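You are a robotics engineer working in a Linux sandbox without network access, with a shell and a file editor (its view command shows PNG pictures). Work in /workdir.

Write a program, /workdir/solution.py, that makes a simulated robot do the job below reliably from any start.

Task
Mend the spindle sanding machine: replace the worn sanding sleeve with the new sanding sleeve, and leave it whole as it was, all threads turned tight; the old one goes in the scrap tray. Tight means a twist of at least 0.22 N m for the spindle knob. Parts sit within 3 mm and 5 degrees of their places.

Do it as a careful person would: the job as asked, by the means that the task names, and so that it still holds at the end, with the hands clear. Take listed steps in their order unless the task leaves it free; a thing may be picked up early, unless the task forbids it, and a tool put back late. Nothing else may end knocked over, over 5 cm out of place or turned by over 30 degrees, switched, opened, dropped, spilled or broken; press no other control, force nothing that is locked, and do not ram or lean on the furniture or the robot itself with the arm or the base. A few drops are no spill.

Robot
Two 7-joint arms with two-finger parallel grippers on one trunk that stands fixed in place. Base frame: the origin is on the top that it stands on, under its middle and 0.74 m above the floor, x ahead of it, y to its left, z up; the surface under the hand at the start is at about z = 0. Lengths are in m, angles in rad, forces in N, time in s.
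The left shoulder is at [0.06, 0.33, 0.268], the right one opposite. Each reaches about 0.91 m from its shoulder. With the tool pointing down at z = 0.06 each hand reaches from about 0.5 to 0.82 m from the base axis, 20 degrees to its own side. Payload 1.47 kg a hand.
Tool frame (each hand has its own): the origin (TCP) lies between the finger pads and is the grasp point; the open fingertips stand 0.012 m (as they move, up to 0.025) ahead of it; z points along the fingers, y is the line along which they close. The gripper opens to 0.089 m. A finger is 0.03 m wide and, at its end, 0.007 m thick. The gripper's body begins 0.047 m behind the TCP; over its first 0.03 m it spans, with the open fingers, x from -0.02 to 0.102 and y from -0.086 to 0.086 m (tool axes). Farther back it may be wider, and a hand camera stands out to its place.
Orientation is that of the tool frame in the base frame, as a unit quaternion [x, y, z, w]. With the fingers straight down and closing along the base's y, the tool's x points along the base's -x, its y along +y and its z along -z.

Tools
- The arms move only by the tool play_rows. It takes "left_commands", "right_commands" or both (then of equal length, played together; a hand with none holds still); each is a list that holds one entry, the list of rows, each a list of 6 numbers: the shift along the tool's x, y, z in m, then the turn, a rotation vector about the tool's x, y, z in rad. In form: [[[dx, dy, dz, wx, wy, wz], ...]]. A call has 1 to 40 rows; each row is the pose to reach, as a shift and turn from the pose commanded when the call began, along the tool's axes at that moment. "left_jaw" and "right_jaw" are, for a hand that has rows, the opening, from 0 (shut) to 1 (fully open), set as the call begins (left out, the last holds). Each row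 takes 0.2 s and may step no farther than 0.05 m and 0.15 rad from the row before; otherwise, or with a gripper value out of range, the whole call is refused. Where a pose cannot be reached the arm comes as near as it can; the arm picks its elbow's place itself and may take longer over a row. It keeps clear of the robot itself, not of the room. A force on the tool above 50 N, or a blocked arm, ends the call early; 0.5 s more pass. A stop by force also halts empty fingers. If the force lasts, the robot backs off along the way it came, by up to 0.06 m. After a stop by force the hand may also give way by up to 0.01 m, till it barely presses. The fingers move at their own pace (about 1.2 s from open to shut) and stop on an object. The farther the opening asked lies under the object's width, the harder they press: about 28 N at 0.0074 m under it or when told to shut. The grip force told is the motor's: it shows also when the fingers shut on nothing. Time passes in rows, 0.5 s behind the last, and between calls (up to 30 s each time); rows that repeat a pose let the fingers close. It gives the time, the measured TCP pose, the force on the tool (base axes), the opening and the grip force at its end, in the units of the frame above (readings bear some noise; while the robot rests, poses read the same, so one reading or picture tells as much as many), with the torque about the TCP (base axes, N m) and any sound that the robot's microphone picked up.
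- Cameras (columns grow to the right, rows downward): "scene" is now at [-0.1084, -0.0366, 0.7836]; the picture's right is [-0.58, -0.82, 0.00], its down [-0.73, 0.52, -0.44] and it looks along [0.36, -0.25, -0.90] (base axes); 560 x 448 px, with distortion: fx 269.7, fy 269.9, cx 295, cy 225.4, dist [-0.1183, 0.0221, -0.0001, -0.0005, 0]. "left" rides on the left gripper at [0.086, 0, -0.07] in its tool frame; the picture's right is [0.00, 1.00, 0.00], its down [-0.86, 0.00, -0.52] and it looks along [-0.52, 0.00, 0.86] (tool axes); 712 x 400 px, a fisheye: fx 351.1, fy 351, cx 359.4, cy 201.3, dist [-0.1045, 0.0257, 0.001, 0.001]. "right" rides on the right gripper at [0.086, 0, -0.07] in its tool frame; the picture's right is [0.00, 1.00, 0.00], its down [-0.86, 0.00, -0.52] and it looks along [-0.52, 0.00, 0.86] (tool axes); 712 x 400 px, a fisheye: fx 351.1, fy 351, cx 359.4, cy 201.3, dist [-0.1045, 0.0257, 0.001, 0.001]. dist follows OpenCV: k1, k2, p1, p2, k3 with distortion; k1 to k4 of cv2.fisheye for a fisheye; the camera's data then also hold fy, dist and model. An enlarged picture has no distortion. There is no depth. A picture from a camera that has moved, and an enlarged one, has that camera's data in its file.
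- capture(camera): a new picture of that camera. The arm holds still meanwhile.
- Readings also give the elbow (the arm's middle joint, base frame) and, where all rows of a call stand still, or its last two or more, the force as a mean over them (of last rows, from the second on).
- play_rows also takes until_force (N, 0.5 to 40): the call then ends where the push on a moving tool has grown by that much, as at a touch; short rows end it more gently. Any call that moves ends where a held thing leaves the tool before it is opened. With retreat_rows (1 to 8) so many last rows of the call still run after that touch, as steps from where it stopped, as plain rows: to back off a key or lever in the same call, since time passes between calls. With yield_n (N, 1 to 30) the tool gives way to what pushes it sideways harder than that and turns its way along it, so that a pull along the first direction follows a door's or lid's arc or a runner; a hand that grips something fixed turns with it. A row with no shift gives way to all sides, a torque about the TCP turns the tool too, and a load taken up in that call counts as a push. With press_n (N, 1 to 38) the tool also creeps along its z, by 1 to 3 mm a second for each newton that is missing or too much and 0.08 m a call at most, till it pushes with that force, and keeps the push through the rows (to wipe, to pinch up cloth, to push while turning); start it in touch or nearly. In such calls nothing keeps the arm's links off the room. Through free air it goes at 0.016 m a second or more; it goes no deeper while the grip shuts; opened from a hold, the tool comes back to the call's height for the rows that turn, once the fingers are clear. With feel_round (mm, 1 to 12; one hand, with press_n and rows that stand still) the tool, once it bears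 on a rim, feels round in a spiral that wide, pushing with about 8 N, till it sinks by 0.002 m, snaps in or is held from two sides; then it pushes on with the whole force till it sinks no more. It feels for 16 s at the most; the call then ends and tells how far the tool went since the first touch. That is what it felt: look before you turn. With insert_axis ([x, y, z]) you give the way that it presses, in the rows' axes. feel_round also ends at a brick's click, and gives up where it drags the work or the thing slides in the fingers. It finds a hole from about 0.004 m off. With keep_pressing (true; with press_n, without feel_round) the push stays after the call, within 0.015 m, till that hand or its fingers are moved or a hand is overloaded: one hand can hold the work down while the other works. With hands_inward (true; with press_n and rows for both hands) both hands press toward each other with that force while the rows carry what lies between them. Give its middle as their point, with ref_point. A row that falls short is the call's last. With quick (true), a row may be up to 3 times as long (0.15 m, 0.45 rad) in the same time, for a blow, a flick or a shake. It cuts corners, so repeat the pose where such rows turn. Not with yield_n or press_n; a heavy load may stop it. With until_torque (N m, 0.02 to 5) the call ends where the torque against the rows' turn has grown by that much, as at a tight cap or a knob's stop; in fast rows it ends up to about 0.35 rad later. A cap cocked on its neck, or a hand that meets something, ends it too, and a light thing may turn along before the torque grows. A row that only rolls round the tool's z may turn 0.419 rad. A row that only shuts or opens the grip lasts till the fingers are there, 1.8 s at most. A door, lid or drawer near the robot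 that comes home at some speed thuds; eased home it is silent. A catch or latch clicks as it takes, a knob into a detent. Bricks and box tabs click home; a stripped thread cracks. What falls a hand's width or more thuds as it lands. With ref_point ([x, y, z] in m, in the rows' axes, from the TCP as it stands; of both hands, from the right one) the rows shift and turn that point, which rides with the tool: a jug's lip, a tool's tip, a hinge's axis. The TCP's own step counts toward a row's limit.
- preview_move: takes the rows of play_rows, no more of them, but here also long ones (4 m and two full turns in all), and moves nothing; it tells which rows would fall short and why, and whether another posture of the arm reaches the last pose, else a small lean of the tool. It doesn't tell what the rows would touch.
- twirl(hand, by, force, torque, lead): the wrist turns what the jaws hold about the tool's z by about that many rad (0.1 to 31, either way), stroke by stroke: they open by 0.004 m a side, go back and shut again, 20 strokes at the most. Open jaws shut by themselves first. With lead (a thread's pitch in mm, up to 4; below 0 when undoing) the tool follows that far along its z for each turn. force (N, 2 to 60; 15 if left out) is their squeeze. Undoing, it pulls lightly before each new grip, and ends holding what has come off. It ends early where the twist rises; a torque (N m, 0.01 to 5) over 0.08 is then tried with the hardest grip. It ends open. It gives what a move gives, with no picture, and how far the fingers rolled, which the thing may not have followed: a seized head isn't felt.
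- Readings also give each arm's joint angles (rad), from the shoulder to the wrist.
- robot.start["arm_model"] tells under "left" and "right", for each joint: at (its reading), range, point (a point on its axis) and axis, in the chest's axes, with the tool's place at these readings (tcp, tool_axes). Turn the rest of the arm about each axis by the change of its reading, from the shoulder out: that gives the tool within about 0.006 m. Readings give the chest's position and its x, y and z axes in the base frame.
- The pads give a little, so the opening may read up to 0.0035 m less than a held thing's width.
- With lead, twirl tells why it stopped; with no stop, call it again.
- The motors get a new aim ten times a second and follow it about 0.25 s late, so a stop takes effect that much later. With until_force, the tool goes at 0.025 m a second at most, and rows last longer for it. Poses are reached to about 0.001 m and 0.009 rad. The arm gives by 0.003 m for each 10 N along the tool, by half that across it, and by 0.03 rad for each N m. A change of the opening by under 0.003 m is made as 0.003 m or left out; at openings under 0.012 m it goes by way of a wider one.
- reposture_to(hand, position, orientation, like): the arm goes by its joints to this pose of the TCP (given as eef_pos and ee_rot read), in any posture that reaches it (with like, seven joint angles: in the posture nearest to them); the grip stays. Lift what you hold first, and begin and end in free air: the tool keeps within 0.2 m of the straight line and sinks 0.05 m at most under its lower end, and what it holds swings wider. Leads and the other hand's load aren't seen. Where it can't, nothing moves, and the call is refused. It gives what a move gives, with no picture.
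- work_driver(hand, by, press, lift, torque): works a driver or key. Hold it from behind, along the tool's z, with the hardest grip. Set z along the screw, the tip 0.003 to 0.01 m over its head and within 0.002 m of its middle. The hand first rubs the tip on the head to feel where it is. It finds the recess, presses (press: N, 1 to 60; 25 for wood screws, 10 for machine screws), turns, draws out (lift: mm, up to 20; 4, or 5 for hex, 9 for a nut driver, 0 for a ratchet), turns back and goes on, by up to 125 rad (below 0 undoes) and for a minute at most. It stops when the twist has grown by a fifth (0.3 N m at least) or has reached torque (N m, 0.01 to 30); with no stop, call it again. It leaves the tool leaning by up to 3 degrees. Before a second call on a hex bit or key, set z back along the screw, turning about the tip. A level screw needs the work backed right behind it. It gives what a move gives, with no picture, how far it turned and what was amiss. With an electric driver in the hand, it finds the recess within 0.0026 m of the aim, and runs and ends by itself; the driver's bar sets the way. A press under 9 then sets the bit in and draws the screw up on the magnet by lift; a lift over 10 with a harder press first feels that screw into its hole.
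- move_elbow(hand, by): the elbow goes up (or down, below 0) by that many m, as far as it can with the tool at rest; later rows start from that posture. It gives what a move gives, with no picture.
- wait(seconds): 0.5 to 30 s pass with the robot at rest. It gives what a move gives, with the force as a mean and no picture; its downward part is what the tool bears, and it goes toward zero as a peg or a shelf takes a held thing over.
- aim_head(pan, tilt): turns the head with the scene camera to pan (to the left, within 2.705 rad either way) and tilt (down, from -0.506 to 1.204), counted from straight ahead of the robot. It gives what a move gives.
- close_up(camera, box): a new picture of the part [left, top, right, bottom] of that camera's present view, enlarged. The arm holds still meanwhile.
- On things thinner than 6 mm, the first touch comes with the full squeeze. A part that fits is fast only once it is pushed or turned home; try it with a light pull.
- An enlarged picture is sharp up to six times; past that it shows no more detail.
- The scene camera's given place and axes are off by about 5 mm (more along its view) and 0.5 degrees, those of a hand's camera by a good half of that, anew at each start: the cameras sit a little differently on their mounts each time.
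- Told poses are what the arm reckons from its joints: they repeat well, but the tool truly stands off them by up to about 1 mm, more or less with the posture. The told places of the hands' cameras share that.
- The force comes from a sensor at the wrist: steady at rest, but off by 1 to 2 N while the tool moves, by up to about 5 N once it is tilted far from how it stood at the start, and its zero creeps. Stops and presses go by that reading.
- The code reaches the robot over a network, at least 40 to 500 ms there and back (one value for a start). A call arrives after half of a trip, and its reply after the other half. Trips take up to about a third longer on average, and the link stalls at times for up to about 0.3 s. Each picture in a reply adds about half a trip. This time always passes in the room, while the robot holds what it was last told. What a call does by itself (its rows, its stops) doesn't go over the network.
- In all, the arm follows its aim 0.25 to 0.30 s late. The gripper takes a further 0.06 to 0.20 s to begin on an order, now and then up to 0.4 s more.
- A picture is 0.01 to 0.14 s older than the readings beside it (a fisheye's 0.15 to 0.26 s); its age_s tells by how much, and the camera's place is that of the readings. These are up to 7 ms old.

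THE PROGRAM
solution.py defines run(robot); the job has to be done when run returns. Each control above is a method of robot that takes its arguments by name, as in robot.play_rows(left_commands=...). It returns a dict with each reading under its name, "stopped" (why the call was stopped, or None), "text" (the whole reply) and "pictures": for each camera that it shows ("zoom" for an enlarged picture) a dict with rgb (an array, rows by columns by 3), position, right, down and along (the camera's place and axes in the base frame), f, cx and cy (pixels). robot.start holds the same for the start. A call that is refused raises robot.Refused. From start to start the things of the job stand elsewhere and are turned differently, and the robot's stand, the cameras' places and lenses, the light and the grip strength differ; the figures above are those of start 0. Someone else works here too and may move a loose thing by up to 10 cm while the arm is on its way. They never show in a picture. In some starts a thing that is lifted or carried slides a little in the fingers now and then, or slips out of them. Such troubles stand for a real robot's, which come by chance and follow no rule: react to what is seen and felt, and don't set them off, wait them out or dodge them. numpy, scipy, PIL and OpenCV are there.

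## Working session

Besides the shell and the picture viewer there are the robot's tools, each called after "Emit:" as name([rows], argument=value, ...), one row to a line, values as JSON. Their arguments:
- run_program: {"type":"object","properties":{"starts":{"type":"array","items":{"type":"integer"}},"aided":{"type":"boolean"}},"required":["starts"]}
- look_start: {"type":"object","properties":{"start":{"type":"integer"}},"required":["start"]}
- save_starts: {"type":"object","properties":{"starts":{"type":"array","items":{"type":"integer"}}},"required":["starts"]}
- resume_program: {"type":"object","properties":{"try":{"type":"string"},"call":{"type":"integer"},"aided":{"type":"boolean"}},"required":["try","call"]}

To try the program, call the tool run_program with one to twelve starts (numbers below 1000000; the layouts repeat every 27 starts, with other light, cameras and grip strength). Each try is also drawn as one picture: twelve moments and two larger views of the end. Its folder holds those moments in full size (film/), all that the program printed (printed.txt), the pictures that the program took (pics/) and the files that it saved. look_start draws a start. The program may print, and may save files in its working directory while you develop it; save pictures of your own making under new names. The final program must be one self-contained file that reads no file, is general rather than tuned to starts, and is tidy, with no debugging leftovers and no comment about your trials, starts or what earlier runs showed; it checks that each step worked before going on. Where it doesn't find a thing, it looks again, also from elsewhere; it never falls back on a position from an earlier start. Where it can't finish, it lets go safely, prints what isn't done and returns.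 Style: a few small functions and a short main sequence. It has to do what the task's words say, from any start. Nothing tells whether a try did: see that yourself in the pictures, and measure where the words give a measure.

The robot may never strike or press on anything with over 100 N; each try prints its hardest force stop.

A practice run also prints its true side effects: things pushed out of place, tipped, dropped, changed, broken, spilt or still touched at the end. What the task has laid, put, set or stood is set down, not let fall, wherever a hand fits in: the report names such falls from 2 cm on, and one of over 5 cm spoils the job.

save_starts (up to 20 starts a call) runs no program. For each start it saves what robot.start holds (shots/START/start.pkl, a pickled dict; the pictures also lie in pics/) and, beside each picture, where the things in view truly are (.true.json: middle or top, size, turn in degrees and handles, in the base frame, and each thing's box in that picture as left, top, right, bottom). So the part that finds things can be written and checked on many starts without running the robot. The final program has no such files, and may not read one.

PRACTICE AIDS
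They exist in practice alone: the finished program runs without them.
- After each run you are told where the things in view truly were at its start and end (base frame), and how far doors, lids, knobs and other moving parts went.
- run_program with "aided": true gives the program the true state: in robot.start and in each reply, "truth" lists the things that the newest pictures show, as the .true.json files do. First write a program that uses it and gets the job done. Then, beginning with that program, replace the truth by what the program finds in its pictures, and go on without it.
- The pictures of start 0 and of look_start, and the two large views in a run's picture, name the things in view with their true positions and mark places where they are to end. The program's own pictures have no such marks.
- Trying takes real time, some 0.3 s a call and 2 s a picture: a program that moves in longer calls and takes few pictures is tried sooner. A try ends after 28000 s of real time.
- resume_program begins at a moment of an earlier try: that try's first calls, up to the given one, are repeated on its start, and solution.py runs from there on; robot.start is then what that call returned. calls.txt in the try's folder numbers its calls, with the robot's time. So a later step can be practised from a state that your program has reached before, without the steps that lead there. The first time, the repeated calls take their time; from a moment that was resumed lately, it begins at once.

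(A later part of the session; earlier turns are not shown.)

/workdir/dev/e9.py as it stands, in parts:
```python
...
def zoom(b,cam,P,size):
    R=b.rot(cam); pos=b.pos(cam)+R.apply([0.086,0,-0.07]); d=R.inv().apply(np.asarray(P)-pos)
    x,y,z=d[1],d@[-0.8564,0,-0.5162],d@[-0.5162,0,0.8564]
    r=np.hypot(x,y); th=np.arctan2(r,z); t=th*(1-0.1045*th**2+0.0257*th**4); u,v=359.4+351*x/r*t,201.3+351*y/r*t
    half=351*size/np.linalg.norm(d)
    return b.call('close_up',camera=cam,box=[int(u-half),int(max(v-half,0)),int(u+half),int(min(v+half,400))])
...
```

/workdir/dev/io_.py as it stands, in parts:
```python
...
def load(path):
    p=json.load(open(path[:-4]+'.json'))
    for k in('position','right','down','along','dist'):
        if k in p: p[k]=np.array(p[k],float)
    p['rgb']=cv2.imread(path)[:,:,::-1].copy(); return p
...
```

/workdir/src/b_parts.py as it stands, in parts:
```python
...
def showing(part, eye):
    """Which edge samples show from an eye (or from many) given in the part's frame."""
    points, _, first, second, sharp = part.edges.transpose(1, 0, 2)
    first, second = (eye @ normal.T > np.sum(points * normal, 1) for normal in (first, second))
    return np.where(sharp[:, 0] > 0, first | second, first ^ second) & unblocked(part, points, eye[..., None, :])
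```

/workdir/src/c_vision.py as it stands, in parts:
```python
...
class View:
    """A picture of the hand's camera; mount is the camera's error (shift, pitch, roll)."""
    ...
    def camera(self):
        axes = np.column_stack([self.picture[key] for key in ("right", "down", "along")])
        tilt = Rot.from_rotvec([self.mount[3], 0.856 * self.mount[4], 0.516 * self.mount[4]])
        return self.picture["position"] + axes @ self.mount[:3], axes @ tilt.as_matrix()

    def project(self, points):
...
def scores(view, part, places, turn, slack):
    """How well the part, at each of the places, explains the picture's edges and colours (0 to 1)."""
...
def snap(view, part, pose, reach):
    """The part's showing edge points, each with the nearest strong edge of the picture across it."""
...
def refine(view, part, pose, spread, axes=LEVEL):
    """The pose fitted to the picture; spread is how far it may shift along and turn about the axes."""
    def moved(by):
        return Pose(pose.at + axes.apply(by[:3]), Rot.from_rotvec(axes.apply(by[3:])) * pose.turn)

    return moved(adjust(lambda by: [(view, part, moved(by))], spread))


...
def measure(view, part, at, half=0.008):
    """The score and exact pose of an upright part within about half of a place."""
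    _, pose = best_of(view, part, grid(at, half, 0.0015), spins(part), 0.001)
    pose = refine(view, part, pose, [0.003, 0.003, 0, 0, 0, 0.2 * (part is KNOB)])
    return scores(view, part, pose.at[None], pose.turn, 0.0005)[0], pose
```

```bash
cd /workdir; cat > dev/t2.py <<'E'
import sys; sys.path.insert(0,'dev')
exec(open('dev/t1.py').read().split("if __name__")[0])
runs={3:([.29,-.345],-90),18:([.166,-.11],-45),12:([.29,-.195],-90),19:([.29,-.245],-90),20:([.24,-.195],-90),11:([.24,-.195],-90)}
def calibrate(views,at):
    mount=views[0].mount
    for half in (0.012,0.003,0.003):
        seen=[(v,part,v.project(measure(v,part,np.r_[at[:2],part.seat],half)[1].at+(part is KNOB)*0.004*UP)) for v in views for part in (DISC,KNOB)]
        def misses(x):
            mount[:]=x[2:]
            return np.r_[np.concatenate([(v.project(np.r_[x[:2],part.seat+(part is KNOB)*0.004])-px)*np.linalg.norm(v.camera()[0]-np.r_[x[:2],part.seat])/v.picture['f']/0.0003 for v,part,px in seen]),x[2:]/[.003,.003,.005,.005,.005]]
        r=least_squares(misses,np.r_[at[:2],mount],x_scale=0.001,loss='soft_l1'); mount[:]=r.x[2:]; at=r.x[:2]
    return at,r.fun[:-5]*0.3
ims=[]
for s,(xy,yaw) in runs.items():
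    pics=[load(f) for f in sorted(glob.glob(f'runs/015_start{s}/pics/*zoom.png'))[:4]]
    mount=np.zeros(5); views=[View(p,mount) for p in pics]; t=time.time()
    at,res=calibrate(views,np.array(xy))
    print(s,'at',(at-xy)*1e3,'mount',mount*1e3,'res',res,round(time.time()-t,1))
    for part in (DISC,KNOB,WASHER):
        o=[]
        for v in views:
            p=refine(v,part,Pose(np.r_[at,part.seat],Rot.from_rotvec(UP*np.radians(yaw+90))),[.003,.003,.003,0,0,.1*(part is KNOB)])
            o.append(f'{(p.at-np.r_[at,part.seat])*1e3} {scores(v,part,p.at[None],p.turn,0.0005)[0]:.2f}')
        print('    ',part.name,' '.join(o))
E
python3 dev/t2.py
```

```text
3 at [ 1.75 -1.05] mount [ 1.09 -0.32  2.91 -2.62  0.65] res [-0.04  0.14  0.06  0.05  0.3  -0.02 -0.25  0.07 -0.01 -0.09  0.02 -0.23 -0.21 -0.09  0.15  0.13] 0.8
     machine [-0.11 -0.03 -1.19] 0.67 [ 0.34  0.26 -0.94] 0.49 [-0.36  0.02 -1.01] 0.68 [ 0.2  -0.39 -1.02] 0.69
     knob [ 0.36 -0.01  0.76] 0.82 [-0.16 -0.54  0.74] 0.49 [-0.08 -0.01  0.27] 0.70 [-0.11  0.45  0.4 ] 0.74
     washer [ 0.09 -0.02 -0.09] 0.20 [-0.12 -0.12 -0.41] 0.25 [-0.2   0.01 -0.38] 0.14 [-0.07  0.13 -0.29] 0.21
18 at [-0.89  0.68] mount [-0.9  -0.38  7.95 -0.8  -2.03] res [-0.11 -0.07  0.15 -0.29  0.3   0.09 -0.45  0.26  0.03  0.18  0.32 -0.12 -0.31  0.08 -0.03 -0.14] 1.0
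     machine [-0.34 -0.99 -2.14] 0.69 [-1.02  0.74 -2.17] 0.51 [-0.4  -1.03 -1.96] 0.70 [ 1.29 -0.07 -1.85] 0.69
     knob [-0.15 -0.2  -0.05] 0.83 [-0.17  0.44 -0.5 ] 0.62 [-0.45 -0.25 -0.52] 0.67 [ 0.34 -0.15 -0.38] 0.74
     washer [-0.33 -0.71 -1.37] 0.17 [-0.75  0.68 -1.89] 0.11 [-0.6  -0.77 -1.68] 0.11 [ 0.79 -0.26 -1.43] 0.12
12 at [0.05 0.65] mount [-0.72 -0.44  3.37  0.17  2.69] res [-0.02 -0.08  0.1  -0.11  0.25  0.34 -0.02 -0.03  0.01 -0.2  -0.07 -0.03 -0.16  0.21 -0.05  0.01] 1.0
     machine [-0.58 -0.38 -2.49] 0.69 [ 0.05  0.36 -1.48] 0.51 [-0.83 -0.51 -2.17] 0.70 [ 0.43 -0.37 -2.06] 0.67
     knob [-0.24 -0.1  -0.42] 0.84 [0.31 0.2  0.05] 0.73 [-0.53 -0.25 -0.74] 0.63 [ 0.26 -0.41 -0.68] 0.77
     washer [-0.5  -0.27 -1.37] 0.37 [ 0.13  0.41 -0.87] 0.22 [-0.76 -0.41 -1.28] 0.21 [ 0.42 -0.55 -1.54] 0.16
19 at [0.16 0.45] mount [-0.18  0.14  3.19 -0.69  3.18] res [ 0.07 -0.03 -0.07 -0.06  0.08  0.08  0.15 -0.07 -0.09 -0.13 -0.11 -0.04  0.04  0.2  -0.07  0.07] 0.9
     machine [-0.25 -0.03 -0.93] 0.70 [-0.04  0.28 -1.29] 0.69 [-0.4  -0.25 -1.06] 0.70 [ 0.01 -0.2  -1.42] 0.69
     knob [0.38 0.26 1.25] 0.83 [ 0.32 -0.01  0.35] 0.65 [0.18 0.09 0.39] 0.64 [0.04 0.22 0.14] 0.76
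     washer [-0.1   0.06 -0.05] 0.29 [ 0.13  0.38 -0.84] 0.26 [-0.3  -0.14 -0.69] 0.22 [ 0.17 -0.22 -1.06] 0.12
20 at [1.16 0.6 ] mount [ 1.95  0.13  2.18 -0.86  3.82] res [ 0.03  0.02  0.02  0.1   0.19 -0.03 -0.1  -0.25 -0.26 -0.02 -0.1   0.04  0.05 -0.03  0.16  0.13] 0.9
     machine [-0.32 -0.18 -1.62] 0.70 [-0.13  0.49 -1.14] 0.68 [-0.25 -0.51 -1.33] 0.67 [ 0.29 -0.47 -1.55] 0.69
     knob [0.32 0.13 0.51] 0.77 [ 0.16 -0.14  0.35] 0.73 [ 0.24 -0.11  0.18] 0.77 [-0.19 -0.01 -0.09] 0.78
     washer [ 0.01 -0.07 -0.45] 0.32 [ 0.03  0.08 -0.34] 0.23 [-0.1  -0.34 -0.68] 0.14 [ 0.05 -0.27 -1.06] 0.16
11 at [-0.28  1.1 ] mount [-3.78 -1.85  7.4   0.31 -2.44] res [-0.05 -0.06  0.09  0.02  0.08 -0.01 -0.13 -0.08 -0.11  0.15  0.04  0.02  0.01 -0.01  0.05 -0.04] 1.0
     machine [-1.01 -0.89 -4.42] 0.71 [-1.06  1.36 -4.09] 0.71 [-1.13 -1.05 -3.98] 0.72 [ 1.08 -1.31 -3.98] 0.70
     knob [-0.61 -0.73 -2.21] 0.84 [-0.94  1.11 -2.53] 0.75 [-0.96 -0.89 -2.48] 0.63 [ 0.82 -1.21 -2.57] 0.77
     washer [-0.92 -0.94 -3.23] 0.32 [-1.1   1.35 -3.39] 0.23 [-1.26 -1.13 -3.49] 0.21 [ 1.11 -1.44 -3.65] 0.20
```

```bash
cd /workdir; cat > dev/t3.py <<'E'
import sys; sys.path.insert(0,'dev')
exec(open('dev/t1.py').read().split("if __name__")[0])
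runs={3:([.29,-.345],-90),18:([.166,-.11],-45),12:([.29,-.195],-90),19:([.29,-.245],-90),20:([.24,-.195],-90),11:([.24,-.195],-90)}
def parts(D):
    d=DISC._replace(edges=rim(0.044+D[0],D[1],1,count=90))
    k=KNOB._replace(edges=np.vstack([rim(0.0189+D[2], 0.0101+D[3], 1, False, 0.0016+D[4]), rim(0.0189+D[2], -0.0012+D[5], -1, False, 0.0016+D[4])]))
    w=WASHER._replace(edges=np.vstack([rim(0.024+D[6],0.0045+D[7],1),rim(0.024+D[6],-0.0045+D[7],-1)]),blocks=[(0.022,z) for z in (0.016,0.022,0.028)])
    return d,k,w
V={};X={}
def scene(s,x,P):
    V[s][0].mount[:]=x[:5]
    return [(v,p,Pose(np.r_[x[5:7]+runs[s][0],p.seat],Rot.from_rotvec(UP*(x[7]+np.radians(runs[s][1]+90))))) for v in V[s] for p in P]
def gaps(sc,found): return np.concatenate([np.sum((v.project(pose.at+pose.turn.apply(pts))-px)*n,1) for (v,_,pose),(pts,px,n) in zip(sc,found)])
D=np.zeros(8)
for s,(xy,yaw) in runs.items():
    mount=np.zeros(5); V[s]=[View(load(f),mount) for f in sorted(glob.glob(f'runs/015_start{s}/pics/*zoom.png'))[:4]]
    found=[snap(v,p,measure(v,p,np.r_[xy,p.seat],0.012)[1],0.002) for v in V[s] for p in (DISC,KNOB)]
    X[s]=least_squares(lambda x:gaps(scene(s,x,(DISC,KNOB)),found)/0.001,np.zeros(8),x_scale=.001,loss='soft_l1').x
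def snapi(v,part,pose,reach):
    m=showing(part,pose.turn.inv().apply(v.camera()[0]-pose.at)); return (m,)+snap(v,part,pose,reach)[1:]
for reach in (0.0015,0.0008,0.0006):
    F={s:[snapi(*it,reach) for it in scene(s,X[s],parts(D))] for s in runs}
    def f(v):
        P=parts(v[:8]*[1,0,1,1,1,1,1,1]); out=[]
        for i,s in enumerate(runs):
            sc=scene(s,v[8+8*i:16+8*i],P); out.append(gaps(sc,[(it[1].edges[m,0],px,n) for it,(m,px,n) in zip(sc,F[s])])/(reach/3))
        return np.r_[np.concatenate(out),v[1]*1e3]
    v=least_squares(f,np.r_[D,np.concatenate([X[s] for s in runs])],x_scale=.001,loss='cauchy',max_nfev=12).x
    D=v[:8]; X={s:v[8+8*i:16+8*i] for i,s in enumerate(runs)}; print('D',D*1e3)
for s in runs:
    print(s,X[s]*1e3); sc=scene(s,X[s],parts(D))
    print('    ',' '.join(f'{(refine(v,p,pose,[.003,.003,0,0,0,0]).at-pose.at)[:2]*1e3}' for v,p,pose in sc))
E
time python3 dev/t3.py
```

```text
D [-0.22 -0.    0.11  0.1  -0.03  0.43 -0.13 -0.54]
D [-0.21  0.    0.13  0.18 -0.    0.54 -0.09 -0.35]
D [-0.21  0.    0.12  0.17  0.    0.5  -0.08 -0.29]
3 [ 1.07 -0.15  3.   -2.53  0.76  1.72 -1.06 -6.07]
     [ 0.13 -0.04] [0.02 0.03] [-0.01  0.01] [0.33 0.06] [-0.1 -0. ] [-0.08 -0.08] [-0.13  0.01] [-0.22 -0.  ] [-0.2   0.02] [ 0.24 -0.15] [-0.11  0.16] [-0.06  0.06]
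18 [  -2.13   -0.92   14.43   -1.8     0.04   -0.77    1.08 -372.88]
     [-0.32 -0.09] [0.04 0.21] [ 0.01 -0.11] [-1.94 -0.03] [0.49 0.12] [-0.35  0.3 ] [-0.01 -1.95] [ 0.26 -0.56] [-0.44 -0.61] [ 1.91 -0.18] [-0.23 -0.57] [ 0.15 -0.46]
12 [-0.48 -0.45  2.46 -0.43  1.84  0.15  0.67 -2.52]
     [-0.04  0.  ] [-0.05 -0.03] [-0.12 -0.08] [ 0.27 -0.26] [0.08 0.13] [ 0.16 -0.04] [-0.21 -0.14] [-0.09 -0.12] [-0.29 -0.22] [-0.03  0.3 ] [0.02 0.08] [0.08 0.07]
19 [-0.14  0.28  3.13 -0.45  3.12  0.17  0.48 -6.22]
     [0.02 0.01] [-0.1   0.01] [-0.12 -0.  ] [ 0.04 -0.11] [0.2  0.11] [0.16 0.13] [-0.09 -0.19] [-0.03 -0.06] [-0.16 -0.14] [-0.13  0.16] [0.09 0.17] [0.08 0.05]
20 [ 1.9   0.35  1.89 -0.57  4.22  1.22  0.55 -1.36]
     [0.01 0.06] [0.1  0.02] [0.04 0.01] [0.02 0.2 ] [-0.08  0.17] [-0.01  0.12] [ 0.05 -0.25] [ 0.03 -0.17] [-0.05 -0.22] [-0.02 -0.03] [-0.28  0.05] [-0.17  0.  ]
11 [-3.8  -2.08  4.1  -2.8  -2.6  -0.22  1.07  2.4 ]
     [-0.03  0.03] [ 0.16 -0.03] [ 0.04 -0.07] [-0.05  0.14] [-0.09  0.06] [-0.1   0.09] [0.07 0.01] [ 0.05 -0.  ] [-0.01 -0.04] [-0.02 -0.03] [-0.13 -0.04] [-0.06 -0.04]
real	0m12.741s
user	0m14.519s
sys	0m0.356s
```

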